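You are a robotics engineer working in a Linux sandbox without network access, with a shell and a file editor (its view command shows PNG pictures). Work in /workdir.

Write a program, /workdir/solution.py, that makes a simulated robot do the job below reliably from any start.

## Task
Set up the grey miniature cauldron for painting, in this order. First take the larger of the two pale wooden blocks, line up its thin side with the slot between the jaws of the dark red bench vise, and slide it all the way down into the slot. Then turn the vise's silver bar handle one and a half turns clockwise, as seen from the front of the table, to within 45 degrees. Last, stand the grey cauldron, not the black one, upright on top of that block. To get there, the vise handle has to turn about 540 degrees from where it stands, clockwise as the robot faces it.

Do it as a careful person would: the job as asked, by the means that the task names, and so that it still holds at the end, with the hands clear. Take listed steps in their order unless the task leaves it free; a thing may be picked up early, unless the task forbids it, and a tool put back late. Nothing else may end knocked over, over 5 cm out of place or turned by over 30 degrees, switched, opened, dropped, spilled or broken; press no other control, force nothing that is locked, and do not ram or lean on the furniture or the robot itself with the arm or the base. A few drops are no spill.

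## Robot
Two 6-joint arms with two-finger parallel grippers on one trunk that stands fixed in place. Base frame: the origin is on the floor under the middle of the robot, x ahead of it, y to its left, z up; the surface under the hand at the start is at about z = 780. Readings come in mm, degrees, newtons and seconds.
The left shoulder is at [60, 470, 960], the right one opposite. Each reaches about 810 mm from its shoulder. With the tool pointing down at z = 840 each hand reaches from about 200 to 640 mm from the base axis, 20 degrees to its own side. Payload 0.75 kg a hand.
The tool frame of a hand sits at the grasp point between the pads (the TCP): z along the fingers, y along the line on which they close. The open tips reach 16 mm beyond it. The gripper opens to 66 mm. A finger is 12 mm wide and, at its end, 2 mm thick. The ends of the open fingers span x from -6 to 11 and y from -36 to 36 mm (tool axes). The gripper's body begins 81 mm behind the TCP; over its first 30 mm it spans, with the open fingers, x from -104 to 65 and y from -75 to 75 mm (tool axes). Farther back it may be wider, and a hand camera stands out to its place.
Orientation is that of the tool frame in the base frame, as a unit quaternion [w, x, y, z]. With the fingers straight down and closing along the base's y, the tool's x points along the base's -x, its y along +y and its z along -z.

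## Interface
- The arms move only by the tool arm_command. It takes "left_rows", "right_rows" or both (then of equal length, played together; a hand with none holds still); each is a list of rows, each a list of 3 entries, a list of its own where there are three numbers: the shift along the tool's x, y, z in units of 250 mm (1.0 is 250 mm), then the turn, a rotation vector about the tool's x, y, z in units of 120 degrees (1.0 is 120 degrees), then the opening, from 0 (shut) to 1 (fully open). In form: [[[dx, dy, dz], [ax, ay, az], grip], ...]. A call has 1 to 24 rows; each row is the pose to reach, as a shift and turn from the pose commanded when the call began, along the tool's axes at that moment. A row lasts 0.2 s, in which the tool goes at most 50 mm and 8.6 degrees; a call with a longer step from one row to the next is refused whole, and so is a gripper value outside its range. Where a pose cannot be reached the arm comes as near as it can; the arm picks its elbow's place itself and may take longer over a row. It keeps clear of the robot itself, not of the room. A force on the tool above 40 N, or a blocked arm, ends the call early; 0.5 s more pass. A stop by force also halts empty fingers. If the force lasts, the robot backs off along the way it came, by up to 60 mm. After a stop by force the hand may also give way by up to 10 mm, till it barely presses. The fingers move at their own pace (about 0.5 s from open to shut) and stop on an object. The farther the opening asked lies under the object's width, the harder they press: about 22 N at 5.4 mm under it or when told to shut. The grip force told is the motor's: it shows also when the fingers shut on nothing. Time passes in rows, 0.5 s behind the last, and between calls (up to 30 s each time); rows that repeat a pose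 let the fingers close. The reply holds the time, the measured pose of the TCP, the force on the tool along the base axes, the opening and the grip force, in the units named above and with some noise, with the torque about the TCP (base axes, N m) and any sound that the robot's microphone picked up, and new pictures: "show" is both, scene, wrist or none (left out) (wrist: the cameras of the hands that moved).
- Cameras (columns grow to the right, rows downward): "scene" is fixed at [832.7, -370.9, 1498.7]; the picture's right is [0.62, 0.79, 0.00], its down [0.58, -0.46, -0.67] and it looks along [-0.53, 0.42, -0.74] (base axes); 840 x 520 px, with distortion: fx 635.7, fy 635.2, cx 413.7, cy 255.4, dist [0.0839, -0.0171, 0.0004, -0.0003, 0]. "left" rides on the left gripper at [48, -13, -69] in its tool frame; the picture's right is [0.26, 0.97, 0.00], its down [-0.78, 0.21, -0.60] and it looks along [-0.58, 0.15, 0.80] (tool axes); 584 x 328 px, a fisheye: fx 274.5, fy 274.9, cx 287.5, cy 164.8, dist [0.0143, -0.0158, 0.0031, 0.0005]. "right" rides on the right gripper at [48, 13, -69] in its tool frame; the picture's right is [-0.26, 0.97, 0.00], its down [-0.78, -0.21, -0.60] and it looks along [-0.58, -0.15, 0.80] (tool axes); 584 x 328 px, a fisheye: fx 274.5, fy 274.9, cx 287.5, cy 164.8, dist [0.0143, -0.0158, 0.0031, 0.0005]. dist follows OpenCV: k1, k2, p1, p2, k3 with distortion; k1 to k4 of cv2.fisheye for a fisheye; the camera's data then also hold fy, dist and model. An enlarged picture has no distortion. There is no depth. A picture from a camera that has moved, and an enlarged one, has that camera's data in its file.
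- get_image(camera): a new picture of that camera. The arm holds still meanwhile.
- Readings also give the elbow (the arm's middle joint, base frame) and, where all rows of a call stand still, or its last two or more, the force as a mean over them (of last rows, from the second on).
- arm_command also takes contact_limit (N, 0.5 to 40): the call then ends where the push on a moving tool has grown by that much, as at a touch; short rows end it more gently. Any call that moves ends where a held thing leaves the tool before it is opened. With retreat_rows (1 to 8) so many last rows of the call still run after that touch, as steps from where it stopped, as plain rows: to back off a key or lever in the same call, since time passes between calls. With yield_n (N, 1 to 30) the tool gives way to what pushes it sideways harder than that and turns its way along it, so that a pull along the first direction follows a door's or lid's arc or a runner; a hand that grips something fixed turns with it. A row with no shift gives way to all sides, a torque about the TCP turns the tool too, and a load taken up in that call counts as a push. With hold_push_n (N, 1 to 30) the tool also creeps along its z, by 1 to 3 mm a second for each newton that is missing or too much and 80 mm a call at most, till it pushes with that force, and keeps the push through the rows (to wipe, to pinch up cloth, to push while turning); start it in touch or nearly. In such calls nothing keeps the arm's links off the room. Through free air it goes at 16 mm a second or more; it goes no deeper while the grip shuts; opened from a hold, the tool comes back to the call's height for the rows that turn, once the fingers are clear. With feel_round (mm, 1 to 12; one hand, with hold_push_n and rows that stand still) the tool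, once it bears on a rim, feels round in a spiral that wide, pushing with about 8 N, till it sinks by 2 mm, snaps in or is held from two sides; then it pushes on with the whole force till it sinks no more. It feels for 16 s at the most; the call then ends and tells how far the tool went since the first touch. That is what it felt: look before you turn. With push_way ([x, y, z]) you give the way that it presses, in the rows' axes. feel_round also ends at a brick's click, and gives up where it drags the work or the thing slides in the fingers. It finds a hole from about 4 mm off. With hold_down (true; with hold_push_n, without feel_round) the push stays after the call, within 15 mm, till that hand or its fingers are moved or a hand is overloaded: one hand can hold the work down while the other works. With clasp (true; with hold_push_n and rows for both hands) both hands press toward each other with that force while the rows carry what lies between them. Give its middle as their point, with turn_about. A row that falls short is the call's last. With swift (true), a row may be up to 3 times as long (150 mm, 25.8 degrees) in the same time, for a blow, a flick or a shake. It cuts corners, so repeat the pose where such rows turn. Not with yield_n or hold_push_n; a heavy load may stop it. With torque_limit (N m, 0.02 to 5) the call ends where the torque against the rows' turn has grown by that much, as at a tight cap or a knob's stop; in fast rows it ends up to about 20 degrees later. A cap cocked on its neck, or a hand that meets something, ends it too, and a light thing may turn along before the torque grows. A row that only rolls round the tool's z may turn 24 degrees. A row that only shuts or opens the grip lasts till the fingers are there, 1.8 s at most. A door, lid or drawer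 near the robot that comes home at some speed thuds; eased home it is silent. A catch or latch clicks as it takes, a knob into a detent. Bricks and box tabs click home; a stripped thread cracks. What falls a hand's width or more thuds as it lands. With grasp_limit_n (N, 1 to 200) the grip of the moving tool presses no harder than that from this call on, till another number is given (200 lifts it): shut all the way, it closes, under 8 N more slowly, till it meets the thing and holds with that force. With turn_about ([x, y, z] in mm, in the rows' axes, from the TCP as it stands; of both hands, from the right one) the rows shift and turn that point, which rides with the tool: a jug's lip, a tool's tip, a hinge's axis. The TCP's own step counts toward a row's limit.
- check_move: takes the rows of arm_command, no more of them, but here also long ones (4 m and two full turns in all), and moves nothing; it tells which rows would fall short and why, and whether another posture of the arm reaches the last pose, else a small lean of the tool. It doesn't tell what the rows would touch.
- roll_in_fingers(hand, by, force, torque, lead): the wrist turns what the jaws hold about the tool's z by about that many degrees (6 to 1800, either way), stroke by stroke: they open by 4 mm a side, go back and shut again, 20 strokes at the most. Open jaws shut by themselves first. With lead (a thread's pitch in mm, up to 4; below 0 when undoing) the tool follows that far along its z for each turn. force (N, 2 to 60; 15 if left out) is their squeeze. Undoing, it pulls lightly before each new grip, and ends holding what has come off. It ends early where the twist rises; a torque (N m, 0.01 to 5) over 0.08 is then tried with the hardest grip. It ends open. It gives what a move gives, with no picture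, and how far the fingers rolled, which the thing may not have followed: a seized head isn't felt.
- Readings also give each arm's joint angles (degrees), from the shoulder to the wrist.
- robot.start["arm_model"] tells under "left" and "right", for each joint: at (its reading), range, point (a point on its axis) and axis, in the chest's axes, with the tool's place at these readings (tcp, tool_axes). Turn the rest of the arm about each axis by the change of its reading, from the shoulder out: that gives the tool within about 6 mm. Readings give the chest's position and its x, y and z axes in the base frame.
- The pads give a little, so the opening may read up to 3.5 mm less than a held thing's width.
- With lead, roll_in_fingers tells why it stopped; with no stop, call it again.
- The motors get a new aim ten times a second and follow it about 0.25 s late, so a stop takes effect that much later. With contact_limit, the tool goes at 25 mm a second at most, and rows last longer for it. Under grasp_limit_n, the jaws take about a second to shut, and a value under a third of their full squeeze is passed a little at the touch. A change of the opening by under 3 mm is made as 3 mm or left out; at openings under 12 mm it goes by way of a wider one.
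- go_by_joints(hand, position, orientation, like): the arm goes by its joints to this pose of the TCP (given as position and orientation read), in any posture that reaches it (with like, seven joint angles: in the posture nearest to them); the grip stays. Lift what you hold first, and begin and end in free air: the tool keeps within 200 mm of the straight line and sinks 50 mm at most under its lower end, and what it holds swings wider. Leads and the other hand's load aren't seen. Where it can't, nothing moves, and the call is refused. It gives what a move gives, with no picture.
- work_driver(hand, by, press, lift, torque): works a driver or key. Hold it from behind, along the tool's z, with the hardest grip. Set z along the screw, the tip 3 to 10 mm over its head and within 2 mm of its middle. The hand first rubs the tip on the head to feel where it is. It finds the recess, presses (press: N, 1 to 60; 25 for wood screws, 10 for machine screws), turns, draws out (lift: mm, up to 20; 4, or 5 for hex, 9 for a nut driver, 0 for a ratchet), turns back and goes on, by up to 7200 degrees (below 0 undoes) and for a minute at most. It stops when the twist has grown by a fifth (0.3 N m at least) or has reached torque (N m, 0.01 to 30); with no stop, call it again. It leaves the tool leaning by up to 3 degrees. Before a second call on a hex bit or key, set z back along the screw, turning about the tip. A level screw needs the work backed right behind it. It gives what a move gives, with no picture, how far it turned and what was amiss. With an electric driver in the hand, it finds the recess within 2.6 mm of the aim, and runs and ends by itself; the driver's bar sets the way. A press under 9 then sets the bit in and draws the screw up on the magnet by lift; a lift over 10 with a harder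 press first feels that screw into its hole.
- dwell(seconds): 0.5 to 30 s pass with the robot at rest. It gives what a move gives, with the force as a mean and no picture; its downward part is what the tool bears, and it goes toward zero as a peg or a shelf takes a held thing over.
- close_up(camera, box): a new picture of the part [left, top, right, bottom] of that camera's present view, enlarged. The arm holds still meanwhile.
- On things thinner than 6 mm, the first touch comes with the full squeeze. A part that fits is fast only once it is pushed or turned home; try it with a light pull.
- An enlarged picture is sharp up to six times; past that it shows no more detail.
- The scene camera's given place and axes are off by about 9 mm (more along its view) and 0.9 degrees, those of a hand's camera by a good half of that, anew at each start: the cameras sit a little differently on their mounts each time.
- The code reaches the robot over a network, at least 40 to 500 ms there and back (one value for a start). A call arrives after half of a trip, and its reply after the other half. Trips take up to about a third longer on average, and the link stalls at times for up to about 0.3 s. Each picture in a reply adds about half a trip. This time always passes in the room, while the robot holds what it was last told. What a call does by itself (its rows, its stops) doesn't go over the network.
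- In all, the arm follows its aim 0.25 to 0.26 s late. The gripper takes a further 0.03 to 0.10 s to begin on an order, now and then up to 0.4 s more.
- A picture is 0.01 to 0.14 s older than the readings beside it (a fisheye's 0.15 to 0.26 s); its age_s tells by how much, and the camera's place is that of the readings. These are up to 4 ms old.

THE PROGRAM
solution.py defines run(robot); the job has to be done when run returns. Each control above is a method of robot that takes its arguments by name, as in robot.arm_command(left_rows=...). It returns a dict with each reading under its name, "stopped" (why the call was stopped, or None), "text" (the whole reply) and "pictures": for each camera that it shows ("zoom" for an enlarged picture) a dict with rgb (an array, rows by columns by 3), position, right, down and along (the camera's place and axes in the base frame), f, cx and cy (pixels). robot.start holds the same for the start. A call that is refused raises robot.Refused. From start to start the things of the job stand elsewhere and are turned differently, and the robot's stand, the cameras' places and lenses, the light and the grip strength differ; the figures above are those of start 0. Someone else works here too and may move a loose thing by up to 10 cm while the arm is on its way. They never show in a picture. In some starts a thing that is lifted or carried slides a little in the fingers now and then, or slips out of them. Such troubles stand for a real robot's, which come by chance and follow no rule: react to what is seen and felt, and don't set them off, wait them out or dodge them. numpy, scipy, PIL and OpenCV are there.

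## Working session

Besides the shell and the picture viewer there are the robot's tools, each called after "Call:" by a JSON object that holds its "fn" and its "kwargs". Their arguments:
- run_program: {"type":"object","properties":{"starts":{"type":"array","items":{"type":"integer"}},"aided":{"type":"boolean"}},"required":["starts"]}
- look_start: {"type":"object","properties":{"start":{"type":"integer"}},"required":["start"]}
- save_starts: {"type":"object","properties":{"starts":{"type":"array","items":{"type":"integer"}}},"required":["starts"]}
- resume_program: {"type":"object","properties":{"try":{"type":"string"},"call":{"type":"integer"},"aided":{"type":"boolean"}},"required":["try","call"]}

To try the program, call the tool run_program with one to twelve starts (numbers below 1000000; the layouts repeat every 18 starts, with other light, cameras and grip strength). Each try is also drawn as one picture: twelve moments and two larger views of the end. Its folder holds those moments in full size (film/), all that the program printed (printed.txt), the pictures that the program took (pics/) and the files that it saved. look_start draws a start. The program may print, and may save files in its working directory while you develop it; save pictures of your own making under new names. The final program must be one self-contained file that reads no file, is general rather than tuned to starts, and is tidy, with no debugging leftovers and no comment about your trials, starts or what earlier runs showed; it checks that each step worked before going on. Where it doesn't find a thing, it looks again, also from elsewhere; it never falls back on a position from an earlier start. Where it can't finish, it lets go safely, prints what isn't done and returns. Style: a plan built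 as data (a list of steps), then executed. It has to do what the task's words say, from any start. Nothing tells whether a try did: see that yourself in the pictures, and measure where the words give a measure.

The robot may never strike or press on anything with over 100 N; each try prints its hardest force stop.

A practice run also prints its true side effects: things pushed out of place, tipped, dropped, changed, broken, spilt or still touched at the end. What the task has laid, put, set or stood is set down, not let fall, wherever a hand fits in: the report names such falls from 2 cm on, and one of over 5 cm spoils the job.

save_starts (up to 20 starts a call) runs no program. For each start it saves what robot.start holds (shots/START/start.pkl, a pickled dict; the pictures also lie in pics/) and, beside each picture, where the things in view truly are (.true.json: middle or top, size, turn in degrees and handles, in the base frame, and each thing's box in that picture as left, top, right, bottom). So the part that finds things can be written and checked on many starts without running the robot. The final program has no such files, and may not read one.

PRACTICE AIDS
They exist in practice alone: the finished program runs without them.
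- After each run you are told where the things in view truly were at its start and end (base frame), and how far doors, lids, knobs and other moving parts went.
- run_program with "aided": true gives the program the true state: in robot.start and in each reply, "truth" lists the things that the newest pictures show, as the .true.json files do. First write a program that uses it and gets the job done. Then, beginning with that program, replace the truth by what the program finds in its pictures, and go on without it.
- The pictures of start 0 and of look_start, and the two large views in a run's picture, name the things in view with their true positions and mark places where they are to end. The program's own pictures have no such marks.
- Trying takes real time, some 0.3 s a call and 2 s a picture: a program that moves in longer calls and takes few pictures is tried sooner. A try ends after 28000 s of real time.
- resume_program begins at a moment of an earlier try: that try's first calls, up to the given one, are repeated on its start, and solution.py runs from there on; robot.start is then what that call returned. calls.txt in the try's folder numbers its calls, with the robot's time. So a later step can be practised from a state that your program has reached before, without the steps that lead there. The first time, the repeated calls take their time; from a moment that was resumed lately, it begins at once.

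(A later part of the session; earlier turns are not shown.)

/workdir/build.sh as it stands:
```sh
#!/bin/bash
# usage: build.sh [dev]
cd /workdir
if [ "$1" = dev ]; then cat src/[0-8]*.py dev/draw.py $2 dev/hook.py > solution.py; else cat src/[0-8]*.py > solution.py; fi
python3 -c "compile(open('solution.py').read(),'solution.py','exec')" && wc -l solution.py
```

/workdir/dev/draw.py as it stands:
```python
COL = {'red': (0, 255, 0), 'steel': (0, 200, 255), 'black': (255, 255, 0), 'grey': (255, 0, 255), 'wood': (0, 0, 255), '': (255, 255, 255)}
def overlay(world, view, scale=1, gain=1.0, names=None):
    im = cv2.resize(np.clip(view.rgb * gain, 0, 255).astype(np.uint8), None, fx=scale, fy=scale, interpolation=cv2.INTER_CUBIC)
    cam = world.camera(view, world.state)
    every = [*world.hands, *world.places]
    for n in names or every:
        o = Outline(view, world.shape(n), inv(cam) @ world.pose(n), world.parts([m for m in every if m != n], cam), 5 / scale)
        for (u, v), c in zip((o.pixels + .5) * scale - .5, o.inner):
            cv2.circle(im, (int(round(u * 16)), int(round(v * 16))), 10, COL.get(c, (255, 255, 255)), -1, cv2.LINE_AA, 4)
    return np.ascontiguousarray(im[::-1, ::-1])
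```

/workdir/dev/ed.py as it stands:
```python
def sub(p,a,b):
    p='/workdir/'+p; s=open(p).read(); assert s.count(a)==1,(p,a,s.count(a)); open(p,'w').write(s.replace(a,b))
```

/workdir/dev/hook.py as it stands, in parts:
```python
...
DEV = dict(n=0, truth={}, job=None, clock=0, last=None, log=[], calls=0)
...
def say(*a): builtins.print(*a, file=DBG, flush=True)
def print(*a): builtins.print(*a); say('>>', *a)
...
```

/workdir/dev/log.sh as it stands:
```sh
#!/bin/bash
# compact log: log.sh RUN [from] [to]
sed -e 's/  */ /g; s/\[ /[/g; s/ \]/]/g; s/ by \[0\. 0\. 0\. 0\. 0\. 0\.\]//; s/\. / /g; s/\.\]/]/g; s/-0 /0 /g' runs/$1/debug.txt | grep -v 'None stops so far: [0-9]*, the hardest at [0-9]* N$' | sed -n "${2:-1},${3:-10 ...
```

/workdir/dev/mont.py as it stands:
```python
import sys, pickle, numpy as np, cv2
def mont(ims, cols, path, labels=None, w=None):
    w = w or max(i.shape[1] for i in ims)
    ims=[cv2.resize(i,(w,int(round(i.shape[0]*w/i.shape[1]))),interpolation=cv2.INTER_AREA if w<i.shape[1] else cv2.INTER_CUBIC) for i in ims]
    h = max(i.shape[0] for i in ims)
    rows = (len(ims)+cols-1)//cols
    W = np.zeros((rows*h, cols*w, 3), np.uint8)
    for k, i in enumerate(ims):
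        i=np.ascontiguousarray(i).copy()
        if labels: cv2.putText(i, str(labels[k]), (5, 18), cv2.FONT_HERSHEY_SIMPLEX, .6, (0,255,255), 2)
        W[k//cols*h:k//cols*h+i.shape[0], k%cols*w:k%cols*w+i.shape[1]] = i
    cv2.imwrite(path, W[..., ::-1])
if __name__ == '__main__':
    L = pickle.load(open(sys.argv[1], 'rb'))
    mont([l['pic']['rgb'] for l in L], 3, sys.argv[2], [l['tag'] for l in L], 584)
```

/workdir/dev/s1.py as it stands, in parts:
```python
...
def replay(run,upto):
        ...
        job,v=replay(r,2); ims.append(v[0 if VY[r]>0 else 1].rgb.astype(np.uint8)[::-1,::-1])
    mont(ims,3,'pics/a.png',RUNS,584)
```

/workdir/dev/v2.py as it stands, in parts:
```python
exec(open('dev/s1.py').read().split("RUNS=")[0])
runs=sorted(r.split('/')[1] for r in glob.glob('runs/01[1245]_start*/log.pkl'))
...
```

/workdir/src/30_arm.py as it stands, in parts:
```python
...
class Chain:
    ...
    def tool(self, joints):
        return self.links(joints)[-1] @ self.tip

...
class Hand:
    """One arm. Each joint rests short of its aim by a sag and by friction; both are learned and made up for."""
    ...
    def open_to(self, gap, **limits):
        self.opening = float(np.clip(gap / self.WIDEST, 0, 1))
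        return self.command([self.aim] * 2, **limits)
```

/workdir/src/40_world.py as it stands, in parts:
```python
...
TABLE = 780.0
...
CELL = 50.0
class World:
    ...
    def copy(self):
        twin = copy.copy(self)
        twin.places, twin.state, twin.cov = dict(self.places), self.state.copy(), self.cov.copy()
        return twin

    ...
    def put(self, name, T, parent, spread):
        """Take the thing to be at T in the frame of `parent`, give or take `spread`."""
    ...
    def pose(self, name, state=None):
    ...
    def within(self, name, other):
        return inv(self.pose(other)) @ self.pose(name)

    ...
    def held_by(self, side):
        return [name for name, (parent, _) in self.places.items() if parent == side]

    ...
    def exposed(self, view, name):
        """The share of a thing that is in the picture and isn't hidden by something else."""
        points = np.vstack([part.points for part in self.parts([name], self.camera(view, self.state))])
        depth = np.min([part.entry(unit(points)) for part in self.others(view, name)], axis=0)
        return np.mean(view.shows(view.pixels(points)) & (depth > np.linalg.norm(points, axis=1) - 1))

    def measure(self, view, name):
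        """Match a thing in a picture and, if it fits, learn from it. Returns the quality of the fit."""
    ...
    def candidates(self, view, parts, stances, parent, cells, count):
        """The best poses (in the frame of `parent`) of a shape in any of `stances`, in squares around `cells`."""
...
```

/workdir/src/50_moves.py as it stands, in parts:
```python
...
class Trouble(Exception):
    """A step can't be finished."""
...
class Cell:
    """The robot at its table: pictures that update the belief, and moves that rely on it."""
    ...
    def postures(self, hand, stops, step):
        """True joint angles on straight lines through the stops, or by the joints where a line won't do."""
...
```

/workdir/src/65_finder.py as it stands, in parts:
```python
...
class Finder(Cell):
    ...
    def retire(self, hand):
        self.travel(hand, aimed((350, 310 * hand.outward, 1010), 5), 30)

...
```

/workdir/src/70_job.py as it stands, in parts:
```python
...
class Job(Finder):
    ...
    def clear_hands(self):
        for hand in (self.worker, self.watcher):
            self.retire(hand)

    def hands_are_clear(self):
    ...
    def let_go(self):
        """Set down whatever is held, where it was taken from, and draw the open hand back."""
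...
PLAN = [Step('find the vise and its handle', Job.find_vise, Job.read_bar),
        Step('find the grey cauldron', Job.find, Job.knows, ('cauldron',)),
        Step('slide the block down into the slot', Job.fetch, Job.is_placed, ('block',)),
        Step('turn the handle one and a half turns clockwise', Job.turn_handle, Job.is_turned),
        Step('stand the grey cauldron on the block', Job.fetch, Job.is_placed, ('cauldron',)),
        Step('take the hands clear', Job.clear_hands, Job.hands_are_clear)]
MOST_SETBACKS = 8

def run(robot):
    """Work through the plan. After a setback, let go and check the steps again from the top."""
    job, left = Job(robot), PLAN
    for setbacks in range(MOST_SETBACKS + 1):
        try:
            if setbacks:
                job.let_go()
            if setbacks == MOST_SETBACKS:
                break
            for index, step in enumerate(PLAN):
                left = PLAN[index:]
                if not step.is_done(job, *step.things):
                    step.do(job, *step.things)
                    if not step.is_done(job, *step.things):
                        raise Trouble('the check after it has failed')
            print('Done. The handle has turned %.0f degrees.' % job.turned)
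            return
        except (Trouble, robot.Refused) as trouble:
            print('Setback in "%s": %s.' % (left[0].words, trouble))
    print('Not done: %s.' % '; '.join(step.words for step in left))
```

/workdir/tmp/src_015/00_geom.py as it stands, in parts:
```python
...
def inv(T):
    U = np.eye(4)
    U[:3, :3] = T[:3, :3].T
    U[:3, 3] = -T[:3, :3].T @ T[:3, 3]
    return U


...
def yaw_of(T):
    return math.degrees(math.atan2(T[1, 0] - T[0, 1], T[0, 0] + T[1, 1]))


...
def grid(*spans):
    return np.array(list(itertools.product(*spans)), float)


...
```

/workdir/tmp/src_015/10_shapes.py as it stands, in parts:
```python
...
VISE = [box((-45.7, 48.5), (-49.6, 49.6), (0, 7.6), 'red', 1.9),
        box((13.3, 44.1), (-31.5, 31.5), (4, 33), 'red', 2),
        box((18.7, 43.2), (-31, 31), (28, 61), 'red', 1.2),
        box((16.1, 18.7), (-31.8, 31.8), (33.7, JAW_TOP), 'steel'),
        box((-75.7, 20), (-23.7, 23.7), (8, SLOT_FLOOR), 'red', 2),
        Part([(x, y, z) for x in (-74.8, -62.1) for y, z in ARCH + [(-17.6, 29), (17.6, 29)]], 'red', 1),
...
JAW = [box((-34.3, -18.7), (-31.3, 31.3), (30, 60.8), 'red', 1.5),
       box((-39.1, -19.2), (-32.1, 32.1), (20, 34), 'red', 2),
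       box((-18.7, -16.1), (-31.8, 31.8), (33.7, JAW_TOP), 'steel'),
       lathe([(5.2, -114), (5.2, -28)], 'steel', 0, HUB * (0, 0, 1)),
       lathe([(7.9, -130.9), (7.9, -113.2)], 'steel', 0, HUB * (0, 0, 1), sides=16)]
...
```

Call:
{"fn": "run_program", "kwargs": {"starts": [20,27,4,22], "aided": true}}

```text
start 20: the program ran to its end; ended at 290 s after 141 calls; force stops 0; side effects: none; picture: runs/019_start20/film.png
truly, at the start (base frame, mm): wooden block middle [410.0, 150.0, 800.0], turned -90.0 degrees; vise jaws top [631.0, 120.0, 810.0], turned -90.0 degrees; vise handle middle [531.0, 120.0, 824.0], turned to 0.0 degrees (shut -1440.0, open 3720.0); miniature cauldron middle [410.0, 30.0, 804.0], turned -90.0 degrees; grey cauldron bail middle [428.0, 30.0, 813.0], turned to -115.0 degrees (shut -115.0, open 115.0); blank card tag middle [525.0, -65.0, 780.0], turned -87.0 degrees; wooden disc middle [538.0, 380.0, 785.0], turned -90.0 degrees; craft stick middle [555.0, 18.0, 781.0], turned 1.0 degrees; craft stick middle [559.0, 2.0, 781.0], turned 2.0 degrees; craft stick middle [559.0, 34.0, 781.0], turned -1.0 degrees; craft stick middle [555.0, 50.0, 781.0], turned -2.0 degrees; rubber stamp middle [600.0, -50.0, 818.0], turned -85.0 degrees; short dowel middle [600.0, 312.0, 784.0], turned 2.0 degrees; short dowel middle [606.0, 292.0, 784.0], turned -1.0 degrees; short dowel middle [612.0, 272.0, 784.0], turned -4.0 degrees; vise jaw middle [605.0, 120.0, 824.0], slid to 0.0 (shut 31.0, open -12.0)
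truly, at the end (base frame, mm): wooden block middle [633.0, 120.0, 830.0], turned -89.0 degrees; vise jaws top [631.0, 120.0, 810.0], turned -90.0 degrees; vise handle middle [536.0, 120.0, 824.0], turned to 540.3 degrees (shut -1440.0, open 3720.0); miniature cauldron middle [637.0, 114.0, 874.0], turned -35.0 degrees; wooden disc middle [538.0, 380.0, 785.0], turned -90.0 degrees; right outlet switch middle [590.0, -335.0, 824.0], turned to 12.0 degrees (shut -12.0, open 12.0); ink pad middle [595.0, -210.0, 788.0], turned -90.0 degrees; short dowel middle [600.0, 312.0, 784.0], turned 2.0 degrees; short dowel middle [606.0, 292.0, 784.0], turned -1.0 degrees; short dowel middle [612.0, 272.0, 784.0], turned -4.0 degrees; grey cauldron bail middle [647.0, 128.0, 883.0], turned to -115.0 degrees (shut -115.0, open 115.0); vise jaw middle [610.0, 120.0, 824.0], slid to 4.5 (shut 31.0, open -12.0); blank card tag middle [525.0, -65.0, 780.0], turned -87.0 degrees; craft stick middle [555.0, 50.0, 781.0], turned -2.0 degrees; rubber stamp middle [600.0, -50.0, 818.0], turned -85.0 degrees; craft stick middle [559.0, 34.0, 781.0], turned -1.0 degrees
truly, parts that move: vise handle turns from -1440 (shut) to 3720 (open) degrees: 0 at the start, 0 to 542.1 on the way, 540.3 at the end; grey cauldron bail turns from -115 (shut) to 115 (open) degrees: -115 at the start, -115 to -115 on the way, -115 at the end; vise jaw slides from 31 (shut) to -12 (open) mm: 0 at the start, 0 to 4.5 on the way, 4.5 at the end; sanding disc turns from 0 (shut) to 360 (open) degrees: 0 at the start, 0 to 0 on the way, 0 at the end; turntable plate turns from 0 (shut) to 360 (open) degrees: -0 at the start, -0 to -0 on the way, -0 at the end; right outlet switch turns from -12 (shut) to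 12 (open) degrees: 12 at the start, 12 to 12 on the way, 12 at the end; sander switch turns from -12 (shut) to 12 (open) degrees: -12 at the start, -12 to -12 on the way, -12 at the end
Done. The handle has turned 540 degrees.
END 289.8 calls 141 cpu 75.3

start 27: the program ran to its end; ended at 238 s after 134 calls; force stops 0; side effects: none; picture: runs/019_start27/film.png
truly, at the start (base frame, mm): wooden block middle [410.0, -50.0, 800.0], turned -90.0 degrees; vise jaws top [631.0, -80.0, 810.0], turned -90.0 degrees; vise handle middle [531.0, -80.0, 824.0], turned to 0.0 degrees (shut -1440.0, open 3720.0); miniature cauldron middle [410.0, -170.0, 804.0], turned -90.0 degrees; wooden disc middle [538.0, 180.0, 785.0], turned -90.0 degrees; short dowel middle [600.0, 112.0, 784.0], turned 2.0 degrees; grey cauldron bail middle [428.0, -170.0, 813.0], turned to -115.0 degrees (shut -115.0, open 115.0); short dowel middle [606.0, 92.0, 784.0], turned -1.0 degrees; short dowel middle [612.0, 72.0, 784.0], turned -4.0 degrees; vise jaw middle [605.0, -80.0, 824.0], slid to 0.0 (shut 31.0, open -12.0); craft stick middle [555.0, -150.0, 781.0], turned -2.0 degrees; craft stick middle [559.0, -166.0, 781.0], turned -1.0 degrees; craft stick middle [555.0, -182.0, 781.0], turned 1.0 degrees; blank card tag middle [525.0, -265.0, 780.0], turned -87.0 degrees; craft stick middle [559.0, -198.0, 781.0], turned 2.0 degrees; bamboo skewer middle [725.0, 136.0, 784.0], turned 1.0 degrees
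truly, at the end (base frame, mm): wooden block middle [632.0, -79.0, 830.0], turned -90.0 degrees; vise jaws top [631.0, -80.0, 810.0], turned -90.0 degrees; vise handle middle [536.0, -80.0, 824.0], turned to 551.9 degrees (shut -1440.0, open 3720.0); miniature cauldron middle [635.0, -77.0, 874.0], turned -141.0 degrees; blank card tag middle [525.0, -265.0, 780.0], turned -87.0 degrees; wooden disc middle [538.0, 180.0, 785.0], turned -90.0 degrees; rubber stamp middle [600.0, -250.0, 818.0], turned -85.0 degrees; craft stick middle [559.0, -198.0, 781.0], turned 2.0 degrees; ink pad middle [595.0, -410.0, 788.0], turned -90.0 degrees; craft stick middle [555.0, -182.0, 781.0], turned 1.0 degrees; craft stick middle [559.0, -166.0, 781.0], turned -1.0 degrees; craft stick middle [555.0, -150.0, 781.0], turned -2.0 degrees; short dowel middle [600.0, 112.0, 784.0], turned 2.0 degrees; grey cauldron bail middle [647.0, -90.0, 883.0], turned to -115.0 degrees (shut -115.0, open 115.0); wooden cube middle [615.0, 515.0, 795.0], turned -105.0 degrees; vise jaw middle [610.0, -80.0, 824.0], slid to 4.6 (shut 31.0, open -12.0)
truly, parts that move: vise handle turns from -1440 (shut) to 3720 (open) degrees: 0 at the start, 0 to 551.9 on the way, 551.9 at the end; grey cauldron bail turns from -115 (shut) to 115 (open) degrees: -115 at the start, -115 to -115 on the way, -115 at the end; vise jaw slides from 31 (shut) to -12 (open) mm: 0 at the start, 0 to 4.6 on the way, 4.6 at the end; turntable plate turns from 0 (shut) to 360 (open) degrees: -0 at the start, -0 to -0 on the way, -0 at the end; sanding disc turns from 0 (shut) to 360 (open) degrees: 0 at the start, 0 to 0 on the way, 0 at the end
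Done. The handle has turned 552 degrees.
END 237.6 calls 134 cpu 72.0

start 4: the program ran to its end; ended at 256 s after 135 calls; force stops 0; side effects: none; picture: runs/019_start4/film.png
truly, at the start (base frame, mm): wooden block middle [410.0, -50.0, 800.0], turned -90.0 degrees; vise jaws top [631.0, -80.0, 810.0], turned -90.0 degrees; vise handle middle [531.0, -80.0, 824.0], turned to 0.0 degrees (shut -1440.0, open 3720.0); miniature cauldron middle [410.0, -170.0, 804.0], turned -90.0 degrees; grey cauldron bail middle [428.0, -170.0, 813.0], turned to -115.0 degrees (shut -115.0, open 115.0); blank card tag middle [525.0, -265.0, 780.0], turned -87.0 degrees; craft stick middle [555.0, -182.0, 781.0], turned 1.0 degrees; craft stick middle [555.0, -150.0, 781.0], turned -2.0 degrees; craft stick middle [559.0, -198.0, 781.0], turned 2.0 degrees; craft stick middle [559.0, -166.0, 781.0], turned -1.0 degrees; wooden disc middle [538.0, 180.0, 785.0], turned -90.0 degrees; vise jaw middle [605.0, -80.0, 824.0], slid to 0.0 (shut 31.0, open -12.0); rubber stamp middle [600.0, -250.0, 818.0], turned -85.0 degrees; short dowel middle [600.0, 112.0, 784.0], turned 2.0 degrees; short dowel middle [606.0, 92.0, 784.0], turned -1.0 degrees; short dowel middle [612.0, 72.0, 784.0], turned -4.0 degrees
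truly, at the end (base frame, mm): wooden block middle [632.0, -80.0, 830.0], turned -90.0 degrees; vise jaws top [631.0, -80.0, 810.0], turned -90.0 degrees; vise handle middle [536.0, -80.0, 824.0], turned to 547.3 degrees (shut -1440.0, open 3720.0); miniature cauldron middle [635.0, -76.0, 874.0], turned -149.0 degrees; blank card tag middle [525.0, -265.0, 780.0], turned -87.0 degrees; wooden disc middle [538.0, 180.0, 785.0], turned -90.0 degrees; rubber stamp middle [600.0, -250.0, 818.0], turned -85.0 degrees; craft stick middle [559.0, -198.0, 781.0], turned 2.0 degrees; craft stick middle [555.0, -182.0, 781.0], turned 1.0 degrees; ink pad middle [595.0, -410.0, 788.0], turned -90.0 degrees; craft stick middle [559.0, -166.0, 781.0], turned -1.0 degrees; craft stick middle [555.0, -150.0, 781.0], turned -2.0 degrees; grey cauldron bail middle [644.0, -91.0, 883.0], turned to -115.0 degrees (shut -115.0, open 115.0); vise jaw middle [610.0, -80.0, 824.0], slid to 4.6 (shut 31.0, open -12.0); short dowel middle [600.0, 112.0, 784.0], turned 2.0 degrees; craft stick middle [684.0, 287.0, 783.0], turned -43.0 degrees
truly, parts that move: vise handle turns from -1440 (shut) to 3720 (open) degrees: 0 at the start, 0 to 547.3 on the way, 547.3 at the end; grey cauldron bail turns from -115 (shut) to 115 (open) degrees: -115 at the start, -115 to -115 on the way, -115 at the end; vise jaw slides from 31 (shut) to -12 (open) mm: 0 at the start, 0 to 4.6 on the way, 4.6 at the end; turntable plate turns from 0 (shut) to 360 (open) degrees: -0 at the start, -0 to -0 on the way, -0 at the end; sanding disc turns from 0 (shut) to 360 (open) degrees: 0 at the start, 0 to 0 on the way, 0 at the end
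Done. The handle has turned 547 degrees.
END 255.8 calls 135 cpu 72.5

start 22: the program ran to its end; ended at 272 s after 146 calls; force stops 0; side effects: none; picture: runs/019_start22/film.png
truly, at the start (base frame, mm): wooden block middle [410.0, -50.0, 800.0], turned -90.0 degrees; vise jaws top [631.0, -80.0, 810.0], turned -90.0 degrees; vise handle middle [531.0, -80.0, 824.0], turned to 0.0 degrees (shut -1440.0, open 3720.0); miniature cauldron middle [410.0, -170.0, 804.0], turned -90.0 degrees; grey cauldron bail middle [428.0, -170.0, 813.0], turned to -115.0 degrees (shut -115.0, open 115.0); blank card tag middle [525.0, -265.0, 780.0], turned -87.0 degrees; rubber stamp middle [600.0, -250.0, 818.0], turned -85.0 degrees; craft stick middle [559.0, -198.0, 781.0], turned 2.0 degrees; craft stick middle [555.0, -182.0, 781.0], turned 1.0 degrees; craft stick middle [559.0, -166.0, 781.0], turned -1.0 degrees; craft stick middle [555.0, -150.0, 781.0], turned -2.0 degrees; ink pad middle [595.0, -410.0, 788.0], turned -90.0 degrees; vise jaw middle [605.0, -80.0, 824.0], slid to 0.0 (shut 31.0, open -12.0); sanding disc middle [736.0, -280.0, 860.0], turned to 0.0 degrees (shut 0.0, open 360.0); wooden disc middle [538.0, 180.0, 785.0], turned -90.0 degrees; short dowel middle [600.0, 112.0, 784.0], turned 2.0 degrees
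truly, at the end (base frame, mm): wooden block middle [632.0, -78.0, 830.0], turned -90.0 degrees; vise jaws top [631.0, -80.0, 810.0], turned -90.0 degrees; vise handle middle [536.0, -80.0, 824.0], turned to 551.3 degrees (shut -1440.0, open 3720.0); miniature cauldron middle [635.0, -76.0, 874.0], turned -148.0 degrees; blank card tag middle [525.0, -265.0, 780.0], turned -87.0 degrees; wooden disc middle [538.0, 180.0, 785.0], turned -90.0 degrees; rubber stamp middle [600.0, -250.0, 818.0], turned -85.0 degrees; craft stick middle [559.0, -198.0, 781.0], turned 2.0 degrees; craft stick middle [555.0, -182.0, 781.0], turned 1.0 degrees; ink pad middle [595.0, -410.0, 788.0], turned -90.0 degrees; craft stick middle [559.0, -166.0, 781.0], turned -1.0 degrees; craft stick middle [555.0, -150.0, 781.0], turned -2.0 degrees; grey cauldron bail middle [645.0, -91.0, 883.0], turned to -115.0 degrees (shut -115.0, open 115.0); vise jaw middle [610.0, -80.0, 824.0], slid to 4.6 (shut 31.0, open -12.0); short dowel middle [600.0, 112.0, 784.0], turned 2.0 degrees; wooden cube middle [615.0, 515.0, 795.0], turned -105.0 degrees
truly, parts that move: vise handle turns from -1440 (shut) to 3720 (open) degrees: 0 at the start, 0 to 551.3 on the way, 551.3 at the end; grey cauldron bail turns from -115 (shut) to 115 (open) degrees: -115 at the start, -115 to -115 on the way, -115 at the end; vise jaw slides from 31 (shut) to -12 (open) mm: 0 at the start, 0 to 4.6 on the way, 4.6 at the end; sanding disc turns from 0 (shut) to 360 (open) degrees: 0 at the start, 0 to 0 on the way, 0 at the end; turntable plate turns from 0 (shut) to 360 (open) degrees: -0 at the start, -0 to -0 on the way, -0 at the end
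Done. The handle has turned 551 degrees.
END 271.9 calls 146 cpu 76.7
```

```bash
cd /workdir && for r in 20 27 4 22; do echo "#### $r"; grep -E '==|ease|##|!!|>>' runs/019_start$r/debug.txt | grep -vE 'read_bar call|end stroke|== stroke|== end (find_vise|take|release|lay|inspect)|== (inspect|release)' | sed -e 's/  */ /g; s/\[ /[/g' | cut -c1-150; done; dev/log.sh 019_start22 1 40
```

```text
#### 20
== find block call 18
== end find True 
== is_placed block call 23
== end is_placed False [-219.4 32. -30.5 0.1 -0. -0.2]
== take block call 23
== lay block call 31
== lower block call 37
 ease 5 [0.5 -0.4 0.2] -> [0.5 -0.4 0.2] in 0 F None
== end lower True [1.1 -0.4 -0.3 -0.4 -2.8 -0.1]
== find cauldron call 53
== end find True 
== read_bar 55.04232353057378 call 64
== end read_bar True 56
== read_bar 125.0 call 71
== end read_bar True 170
== read_bar 64.62370072751787 call 76
== end read_bar True 233
== read_bar 125.0 call 82
== end read_bar True 365
== read_bar 49.92111754402367 call 88
== end read_bar True 424
== read_bar 116.02024584672495 call 96
== end read_bar True 540
== find cauldron call 98
== end find True 
== is_placed cauldron call 103
== end is_placed False [-227.5 -89.9 -69.5 0.1 -0.1 -1.7]
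== take cauldron call 103
== lay cauldron call 113
== lower cauldron call 118
 ease 5 [0.4 -1.2 14.1] -> [-0.2 -5.1 3.3] in 7 F [4.2, -2.0, 5.8]
 ease 1 [-0. -5.7 3.2] -> [-0.6 -5.3 -0.6] in 1 F [1.0, -1.5, 4.5]
== end lower True [0.1 -5.8 -0.3 -0.3 -0.2 -1.1]
>> Done. The handle has turned 540 degrees.
>> END 289.8 calls 141 cpu 75.3
#### 27
== find block call 18
== end find True 
== is_placed block call 23
== end is_placed False [-220.1 30.3 -30.6 0. -0.2 0.1]
== take block call 23
== lay block call 31
== lower block call 35
 ease 5 [-1.1 -0.5 2.8] -> [-1.1 -0.5 2.8] in 0 F None
 ease 1 [-1.2 -0.5 2.6] -> [0.3 0.4 -0.5] in 2 F [-0.8, -1.4, 4.7]
== end lower True [-0.3 0.6 -0.6 -0.5 -0.2 0.1]
== find cauldron call 57
== end find True 
== read_bar 55.21658649397108 call 66
== end read_bar True 63
== read_bar 125.0 call 71
== end read_bar True 200
== read_bar 35.61517974018261 call 76
== end read_bar True 237
== read_bar 125.0 call 81
== end read_bar True 371
== read_bar 43.80470929609345 call 86
== end read_bar True 416
== read_bar 123.6573624660233 call 91
== end read_bar True 552
== find cauldron call 93
== end find True 
== is_placed cauldron call 98
== end is_placed False [-224.4 -90.6 -69.6 -0. 0. 2. ]
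== take cauldron call 98
== lay cauldron call 108
== lower cauldron call 112
 ease 5 [0.1 -1.1 11.6] -> [0.1 2.5 4. ] in 5 F [6.6, 2.8, 3.8]
 ease 1 [-0.8 2. 3.2] -> [0.4 2. 0.4] in 3 F [1.9, 1.2, 4.5]
== end lower True [-0.3 1.5 0.3 1.9 -1.6 2. ]
>> Done. The handle has turned 552 degrees.
>> END 237.6 calls 134 cpu 72.0
#### 4
== find block call 18
== end find True 
== is_placed block call 23
== end is_placed False [-220.5 30.2 -30.5 -0. 0.1 -0. ]
== take block call 23
== lay block call 31
== lower block call 35
 ease 5 [-0.2 0.1 5.9] -> [0.5 0.3 3.6] in 1 F [1.6, 3.2, 3.1]
 ease 1 [0. 0.3 3. ] -> [-0.2 -0.5 -0.3] in 1 F [-7.6, -6.9, 4.3]
== end lower True [-0. -0.4 -1.1 -0.3 -0.2 0.2]
== find cauldron call 57
== end find True 
== read_bar 55.051548705727896 call 67
== end read_bar True 56
== read_bar 125.0 call 72
== end read_bar True 186
== read_bar 48.572595732954596 call 77
== end read_bar True 241
== read_bar 125.0 call 82
== end read_bar True 375
== read_bar 39.97342048873293 call 87
== end read_bar True 420
== read_bar 120.0796942177667 call 92
== end read_bar True 547
== find cauldron call 94
== end find True 
== is_placed cauldron call 99
== end is_placed False [-217.1 -89.6 -69.4 -0. -0.2 2. ]
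== take cauldron call 99
== lay cauldron call 109
== lower cauldron call 113
 ease 5 [-0.4 1. 13. ] -> [-0.7 2.8 1.9] in 10 F [-2.8, -1.6, 2.7]
== end lower True [-0.5 2.5 1. 0.7 0.1 -0. ]
>> Done. The handle has turned 547 degrees.
>> END 255.8 calls 135 cpu 72.5
#### 22
== find block call 26
== end find True 
== is_placed block call 31
== end is_placed False [-220.3 30.2 -30.5 -0. -0. -0.1]
== take block call 31
== lay block call 39
== lower block call 43
 ease 5 [-0.7 -0. 5.1] -> [-0.5 0.7 4.3] in 1 F [-10.4, -9.1, 4.4]
 ease 1 [-0.9 0.4 3.9] -> [0.1 1. 0.1] in 2 F [-10.8, -12.2, 5.0]
== end lower True [-0.1 1. -0.5 -0.3 -0.7 0.5]
== find cauldron call 66
== end find True 
== read_bar 55.06124883339356 call 75
== end read_bar True 63
== read_bar 125.0 call 80
== end read_bar True 198
== read_bar 36.88353758578205 call 85
== end read_bar True 239
== read_bar 125.0 call 90
== end read_bar True 375
== read_bar 39.90933824603033 call 95
== end read_bar True 414
== read_bar 125.0 call 100
== end read_bar True 551
== find cauldron call 102
== end find True 
== is_placed cauldron call 107
== end is_placed False [-224.4 -91. -69.3 0.1 -0.2 1.7]
== take cauldron call 107
== lay cauldron call 118
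== lower cauldron call 122
 ease 5 [-0.5 -1.1 11.6] -> [0.6 0.9 3.2] in 4 F [-2.3, -0.9, 4.5]
 ease 1 [0.3 -0.2 2.3] -> [0.2 3.3 0.4] in 6 F [-5.8, -4.1, 4.0]
== end lower True [-0.2 2. -0.2 0.2 0. 0.4]
>> Done. The handle has turned 551 degrees.
>> END 271.9 calls 146 cpu 76.7
 pic 1 left call 5 t 5.2
 pic 2 left call 6 t 5.2
 pic 3 right call 7 t 5.2
 pic 4 right call 8 t 5.2
 pic 5 left call 13 t 25.9
 pic 6 left call 14 t 25.9
 pic 7 right call 15 t 25.9
 pic 8 right call 16 t 25.9
 vise 0.50 by [-6.7 2.3 6.5 0.4 -2.4 0.7] at [623.6 -65.7 789.1] 0.9 trial
 vise 0.36 by [-26.3 5.9 24.9 0 -0.8 -0.2] at [648.7 -67.8 779.3] -0.6 trial
 vise 0.36 by [-22 6 25.4 0 -0.9 -0.1] at [646.8 -67.9 779.1] -0.5 trial
 vise 0.57 by [21 -0.2 6.6 0.4 -3 0.8] at [618.3 -64.6 787] 1.1 trial
 move l 4 to [350 310 1010] off [0.5 -1 9.6] q [31 -8 108 -3 75 31] F [11.6, -8.3, 4.0] gap 66.0 
 move r 4 to [386.7 -38 967.3] off [1.4 2 5.6] q [61 28 71 -25 67 68] F [11.9, 19.0, 1.6] gap 66.0 
 pic 9 right call 19 t 41.7
 vise 0.59 by [0.9 1.7 -1.3 -0.2 -0.7 0.7] at [615 -64 782.7] 1.4
 move r 6 to [449.4 -60.2 866.2] off [-3.4 0.4 -3.5] q [58 35 89 -56 42 92] F [1.0, 2.9, 6.0] gap 66.0 
 pic 10 right call 21 t 44.8
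 vise 0.44 by [-1.7 -1.4 -3.4 -0.2 0.1 0.1] at [613.7 -67.3 781.7] 1.0
 spin handle [0 0 0] None
 handle 0.64 by [0.2 0.1 -0.3 -0.1 -0.1 -0] at [-123 0 44] [-0.1 0 0] true 0.0
 move r 7 to [327.8 -62.3 959.1] off [0.2 -1.9 0.9] q [61 22 81 -12 71 63] F [0.8, -0.5, -9.9] gap 66.0 
 pic 11 right call 23 t 48.6
 vise 0.59 by [1.7 0.3 2.4 0.1 -0.3 -0] at [613.4 -67.9 781.3] 0.9
 cauldron 0.51 by [-1.3 0.6 -0.7 0.1 0 0.6] at [-221.4 -89.5 23.8] [0.1 0.1 0.6] true [-221 -90 24] yaw 0.0 tilt 0 trial
 cauldron 0.50 by [1.2 -1.9 -0.6 0.1 0 0.2] at [-221.5 -89.4 23.9] [0.1 0.1 0.2] true [-221 -90 24] yaw 0.0 tilt 0 trial
 cauldron 0.48 by [10.7 -19 -0.2 0.1 0 1.1] at [-222.2 -88.7 24] [0.1 0 1] true [-221 -90 24] yaw 0.0 tilt 0 trial
== inspect cauldron call 23
 move r 4 to [351.4 -139.5 925.8] off [0.9 -0.2 2.1] q [53 14 99 -12 59 57] F [9.2, 15.3, -0.1] gap 66.0 
 pic 12 right call 25 t 52.7
 vise 0.51 by [0.6 -1.3 0.1 0 0 -0.2] at [613.5 -68.4 780.8] 0.9
 pic 13 right call 26 t 52.7
 cauldron 0.68 by [1.1 0 -0.1 0 0 1.2] at [-220.6 -89.5 23.8] [0 0 1.8] true [-221 -90 24] yaw 0.0 tilt 0 trial
 spin cauldron [0 0 0] None
 cauldron 0.68 by [0 0 0 0 0 0] at [-220.6 -89.5 23.8] [0 0 1.8] true [-221 -90 24] yaw 0.0 tilt 0
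== end inspect True 
== find block call 26
 move r 4 to [329.1 -62.8 959.5] off [-1 -0.3 -2.7] q [61 22 80 -12 71 63] F [-7.3, -15.9, -3.3] gap 66.0 
 pic 14 right call 28 t 56.6
 vise 0.59 by [-0.3 1.2 0.2 0 0 0.2] at [613.5 -68.3 780.8] 0.9
```

View /workdir/runs/019_start20/film.png

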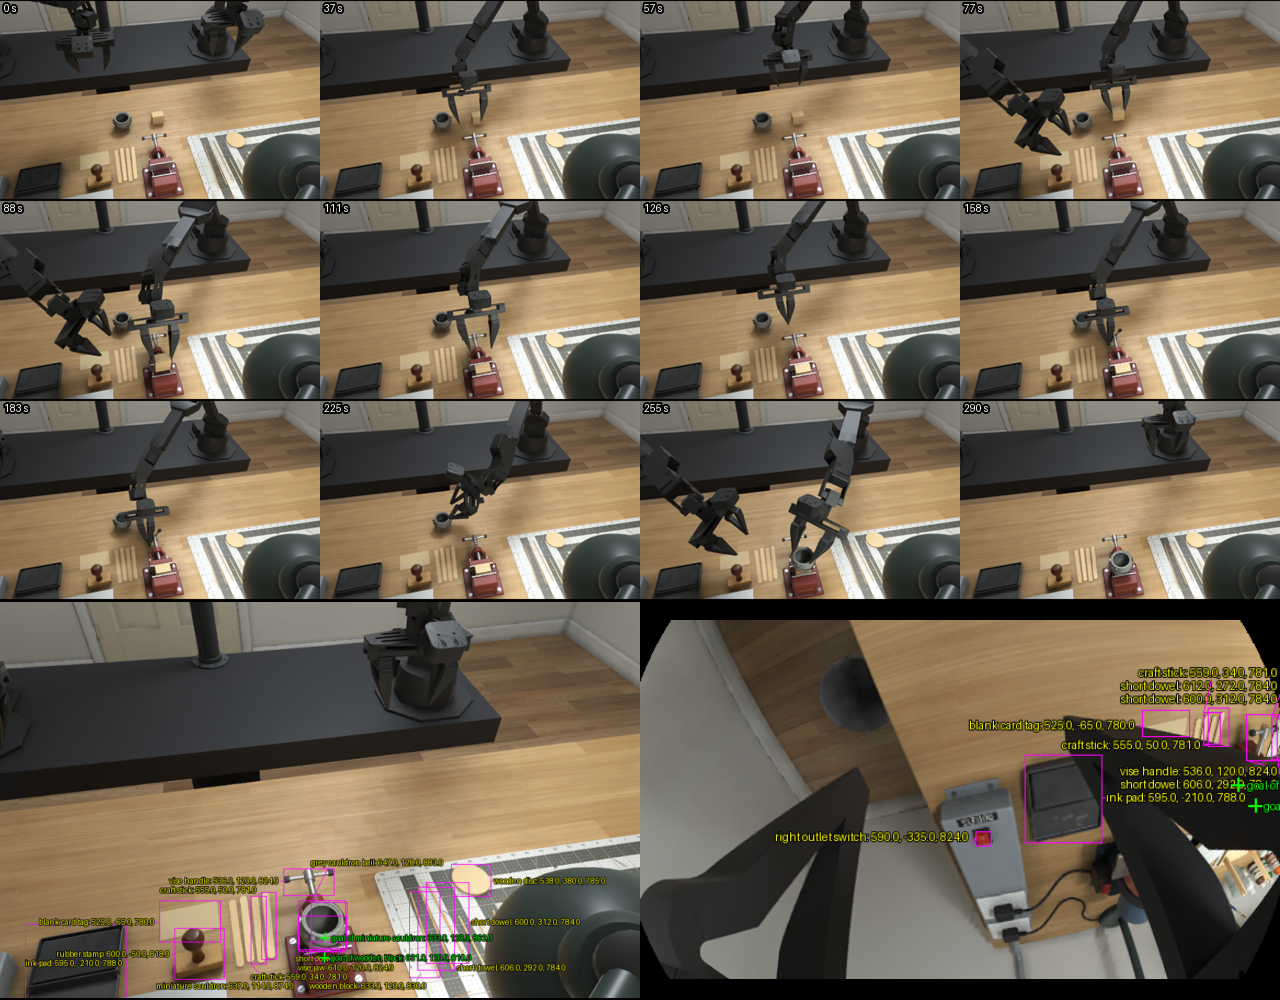

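```bash
cd /workdir && head -30 dev/s1.py; cat dev/lib2.py; cat > dev/v3.py <<'E'
exec(open('dev/s1.py').read().split("RUNS=")[0])
ims=[]
for r in ('019_start22','019_start4'):
    side='right'
    job,views=replay(r,4)
    view=[v for v in views if v.carrier==side][-1]; w=job.world
    w.measure(view,side)
    stances = [pose((0, 0, TABLE+dz), (0, 0, yaw)) for yaw in range(-56, 60, 7) for dz in (-15,15)]
    cells=grid(np.arange(450,801,CELL),np.arange(-400,401,CELL),(0,))
    for T in w.candidates(view,VISE+JAW,stances,'base',cells,6):
        t=w.copy(); t.put('vise',T,'base',(25,25,14,.3,.3,12)); print(T[:3,3],round(yaw_of(T)),round(t.exposed(view,'vise'),2),round(t.measure(view,'vise'),2),t.pose('vise')[:3,3],t.state[t.slots[side]])
    ims.append(overlay(t,view,2,1.2,['vise','jaw']))
mont(ims,2,'pics/a.png',None,700)
E
OMP_NUM_THREADS=1 python3 dev/v3.py
```

```text
exec(open('dev/lib2.py').read())
class Fake:
    Refused=Exception
    def __init__(s,start): s.start=start
def load(run):
    start,log=pickle.load(open(f'runs/{run}/log.pkl','rb')); return start,log
def replay(run,upto):
    start,log=load(run); job=Job(Fake(start)); views=[]; bal={}
    for k,kw,r in log:
        if k in('get_image','close_up'):
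            h=job.hands[kw['camera']]
            p=r['pictures']['zoom' if k=='close_up' else h.side]
            if h.side not in bal: bal[h.side]=white_balance(View(p,h.side,h.read),h.read)
            views.append(View(p,h.side,h.read,bal[h.side]))
            if len(views)==upto: break
        else: job.hands[kw.get('hand') or ('left' if 'left_rows' in kw else 'right')].note(r)
    job.world.drift()
    return job,views
RUNS=['010_start%d'%i for i in range(1,13)]
VY={r:(120 if int(r.split('start')[1])%18 in (1,2,5,6,8,10,13,15,17) else -80) for r in RUNS+['009_start0','008_start0']}
if __name__=='__main__':
    ims=[]
    for r in RUNS:
        job,v=replay(r,2); ims.append(v[0 if VY[r]>0 else 1].rgb.astype(np.uint8)[::-1,::-1])
    mont(ims,3,'pics/a.png',RUNS,584)
import sys, pickle, time, glob
sys.path.insert(0,'dev')
for f in sorted(glob.glob('src/[0-8]*.py')): exec(compile(open(f).read(),f,'exec'))
from mont import mont
np.set_printoptions(linewidth=200, suppress=True, precision=2)
exec(open('dev/draw.py').read())
[645. -65. 795.] 0 0.53 0.53 [625.96 -67.62 793.65] [-0.12  0.12  0.09  1.18  0.91  0.18]
[682.5 -62.5 765. ] 0 0.55 0.42 [663.66 -63.4  771.57] [-0.13  0.22  0.16  1.07 -0.06  0.31]
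[652.5 -65.  795. ] 7 0.49 0.52 [632.89 -66.59 798.65] [-0.11  0.19  0.13  0.12  0.3  -0.15]
[717.5 -65.  765. ] 21 0.71 0.17 [717.5 -65.  765. ] [ 0.  0. -0. -0.  0. -0.]
[672.5 -62.5 765. ] 0 0.54 0.42 [661.35 -62.96 771.16] [-0.08  0.2   0.17  1.17  0.08  0.21]
[710.  -67.5 765. ] 14 0.71 0.17 [710.  -67.5 765. ] [ 0.  0. -0. -0.  0. -0.]
[650. -65. 795.] 0 0.74 0.51 [622.79 -68.54 789.37] [-0.17  0.1   0.07  2.17  1.5   0.22]
[645.  -57.5 795. ] 7 0.75 0.32 [645.  -57.5 795. ] [-0.  0. -0.  0.  0. -0.]
[680. -60. 765.] 0 0.75 0.32 [680. -60. 765.] [-0.  0. -0.  0.  0. -0.]
[672.5 -60.  765. ] 0 0.75 0.32 [672.5 -60.  765. ] [-0.  0. -0.  0.  0. -0.]
[717.5 -47.5 765. ] 7 0.78 0.21 [717.5 -47.5 765. ] [-0.  0. -0.  0.  0. -0.]
[662.5 -72.5 795. ] 14 0.72 0.18 [662.5 -72.5 795. ] [-0.  0. -0.  0.  0. -0.]
```

View /workdir/pics/a.png

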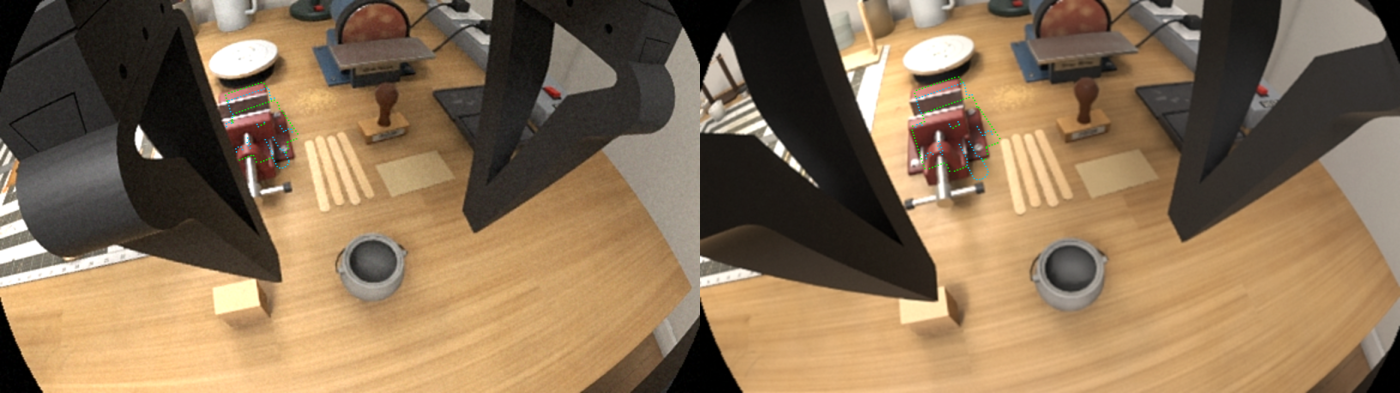

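```bash
cd /workdir && python3 - <<'E'
exec(open('/workdir/dev/ed.py').read())
s=open('src/70_job.py').read()
a=s.index("def run(robot):")
s=s[:a]+'''def run(robot):
    """Work through the plan. After a setback, let go and check the steps again from the top."""
    job, left = Job(robot), PLAN
    for setbacks in range(MOST_SETBACKS + 1):
        try:
            if setbacks:
                job.let_go()
            if setbacks == MOST_SETBACKS:
                job.clear_hands()
                break
            for index, step in enumerate(PLAN):
                left = PLAN[index:]
                if not step.is_done(job, *step.things):
                    step.do(job, *step.things)
                    if not step.is_done(job, *step.things):
                        raise Trouble('the check after it has failed')
            print('Done. The handle has turned %.0f degrees.' % job.turned)
            return
        except (Trouble, robot.Refused, np.linalg.LinAlgError) as trouble:
            print('Setback in "%s": %s.' % (left[0].words, trouble))
    print('Not done: %s.' % '; '.join(step.words for step in left))
'''
s=s.replace("""        for hand in (self.worker, self.watcher):
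            self.retire(hand)
""","""        for hand in sorted(self.hands.values(), key=lambda hand: hand is not self.worker):
            self.retire(hand)
""")
open('src/70_job.py','w').write(s)
E
cat > dev/inj.py <<'E'


# dev only: open the fingers on the way, to practise the recovery
import os, re, zlib
INJ = dict(todo=None)
def _inject():
    old_follow, old_init = Hand.follow, Cell.__init__
    def init(s, robot):
        old_init(s, robot)
        seed = zlib.crc32(robot.start['pictures']['scene']['rgb'].tobytes())
        rng = np.random.default_rng(seed)
        INJ['todo'] = {n: rng.uniform(*span) for n, span in DROPS.items()}
        say('INJECT', os.getcwd(), INJ['todo'])
    def follow(s, postures, free=True):
        w = DEV['job'].world
        for name in w.held_by(s.side):
            if name in INJ['todo']:
                V = inv(w.pose('vise')); err = w.state[w.slots[s.side]]; grip = w.within(name, s.side)
                at = [(V @ s.chain.tool(q + err) @ grip)[:3, 3] for q in postures]
                o = DEV['job'].origins[name][:3, 3]; share = INJ['todo'][name]
                far = np.linalg.norm(o[:2])
                prog = [min(p[2] - o[2], 60) / 60 * .25 + .75 * (1 - np.linalg.norm(p[:2]) / far) for p in at]
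                hit = [k for k, p in enumerate(prog) if p >= share]
                if hit:
                    del INJ['todo'][name]
                    old_follow(s, postures[:hit[0] + 1], free)
                    say('   ## DROP', name, 'at', at[hit[0]])
                    s.open_to(s.gap + 12); s.open_to(0)
                    return False
        return old_follow(s, postures, free)
    Hand.follow, Cell.__init__ = follow, init
_inject()
E
(echo; echo "DROPS = dict(block=(.05, .95), cauldron=(.05, .95))"; cat dev/inj.py) > tmp/x.py; ./build.sh dev tmp/x.py
cat > dev/sum.sh <<'E'
#!/bin/bash
for r in "$@"; do echo "#### $r"; grep -E '==|##|!!|>>|INJECT' runs/$r/debug.txt | grep -vE 'read_bar|stroke|== end (find_vise|take|release|lay|inspect|let_go|find True)|== (inspect|release|lay|lower|is_placed)|is_placed False' | sed -e 's/  */ /g; s/\[ /[/g' | cut -c1-${W:-150}; done
E
chmod +x dev/sum.sh
```

```text
1514 solution.py
```

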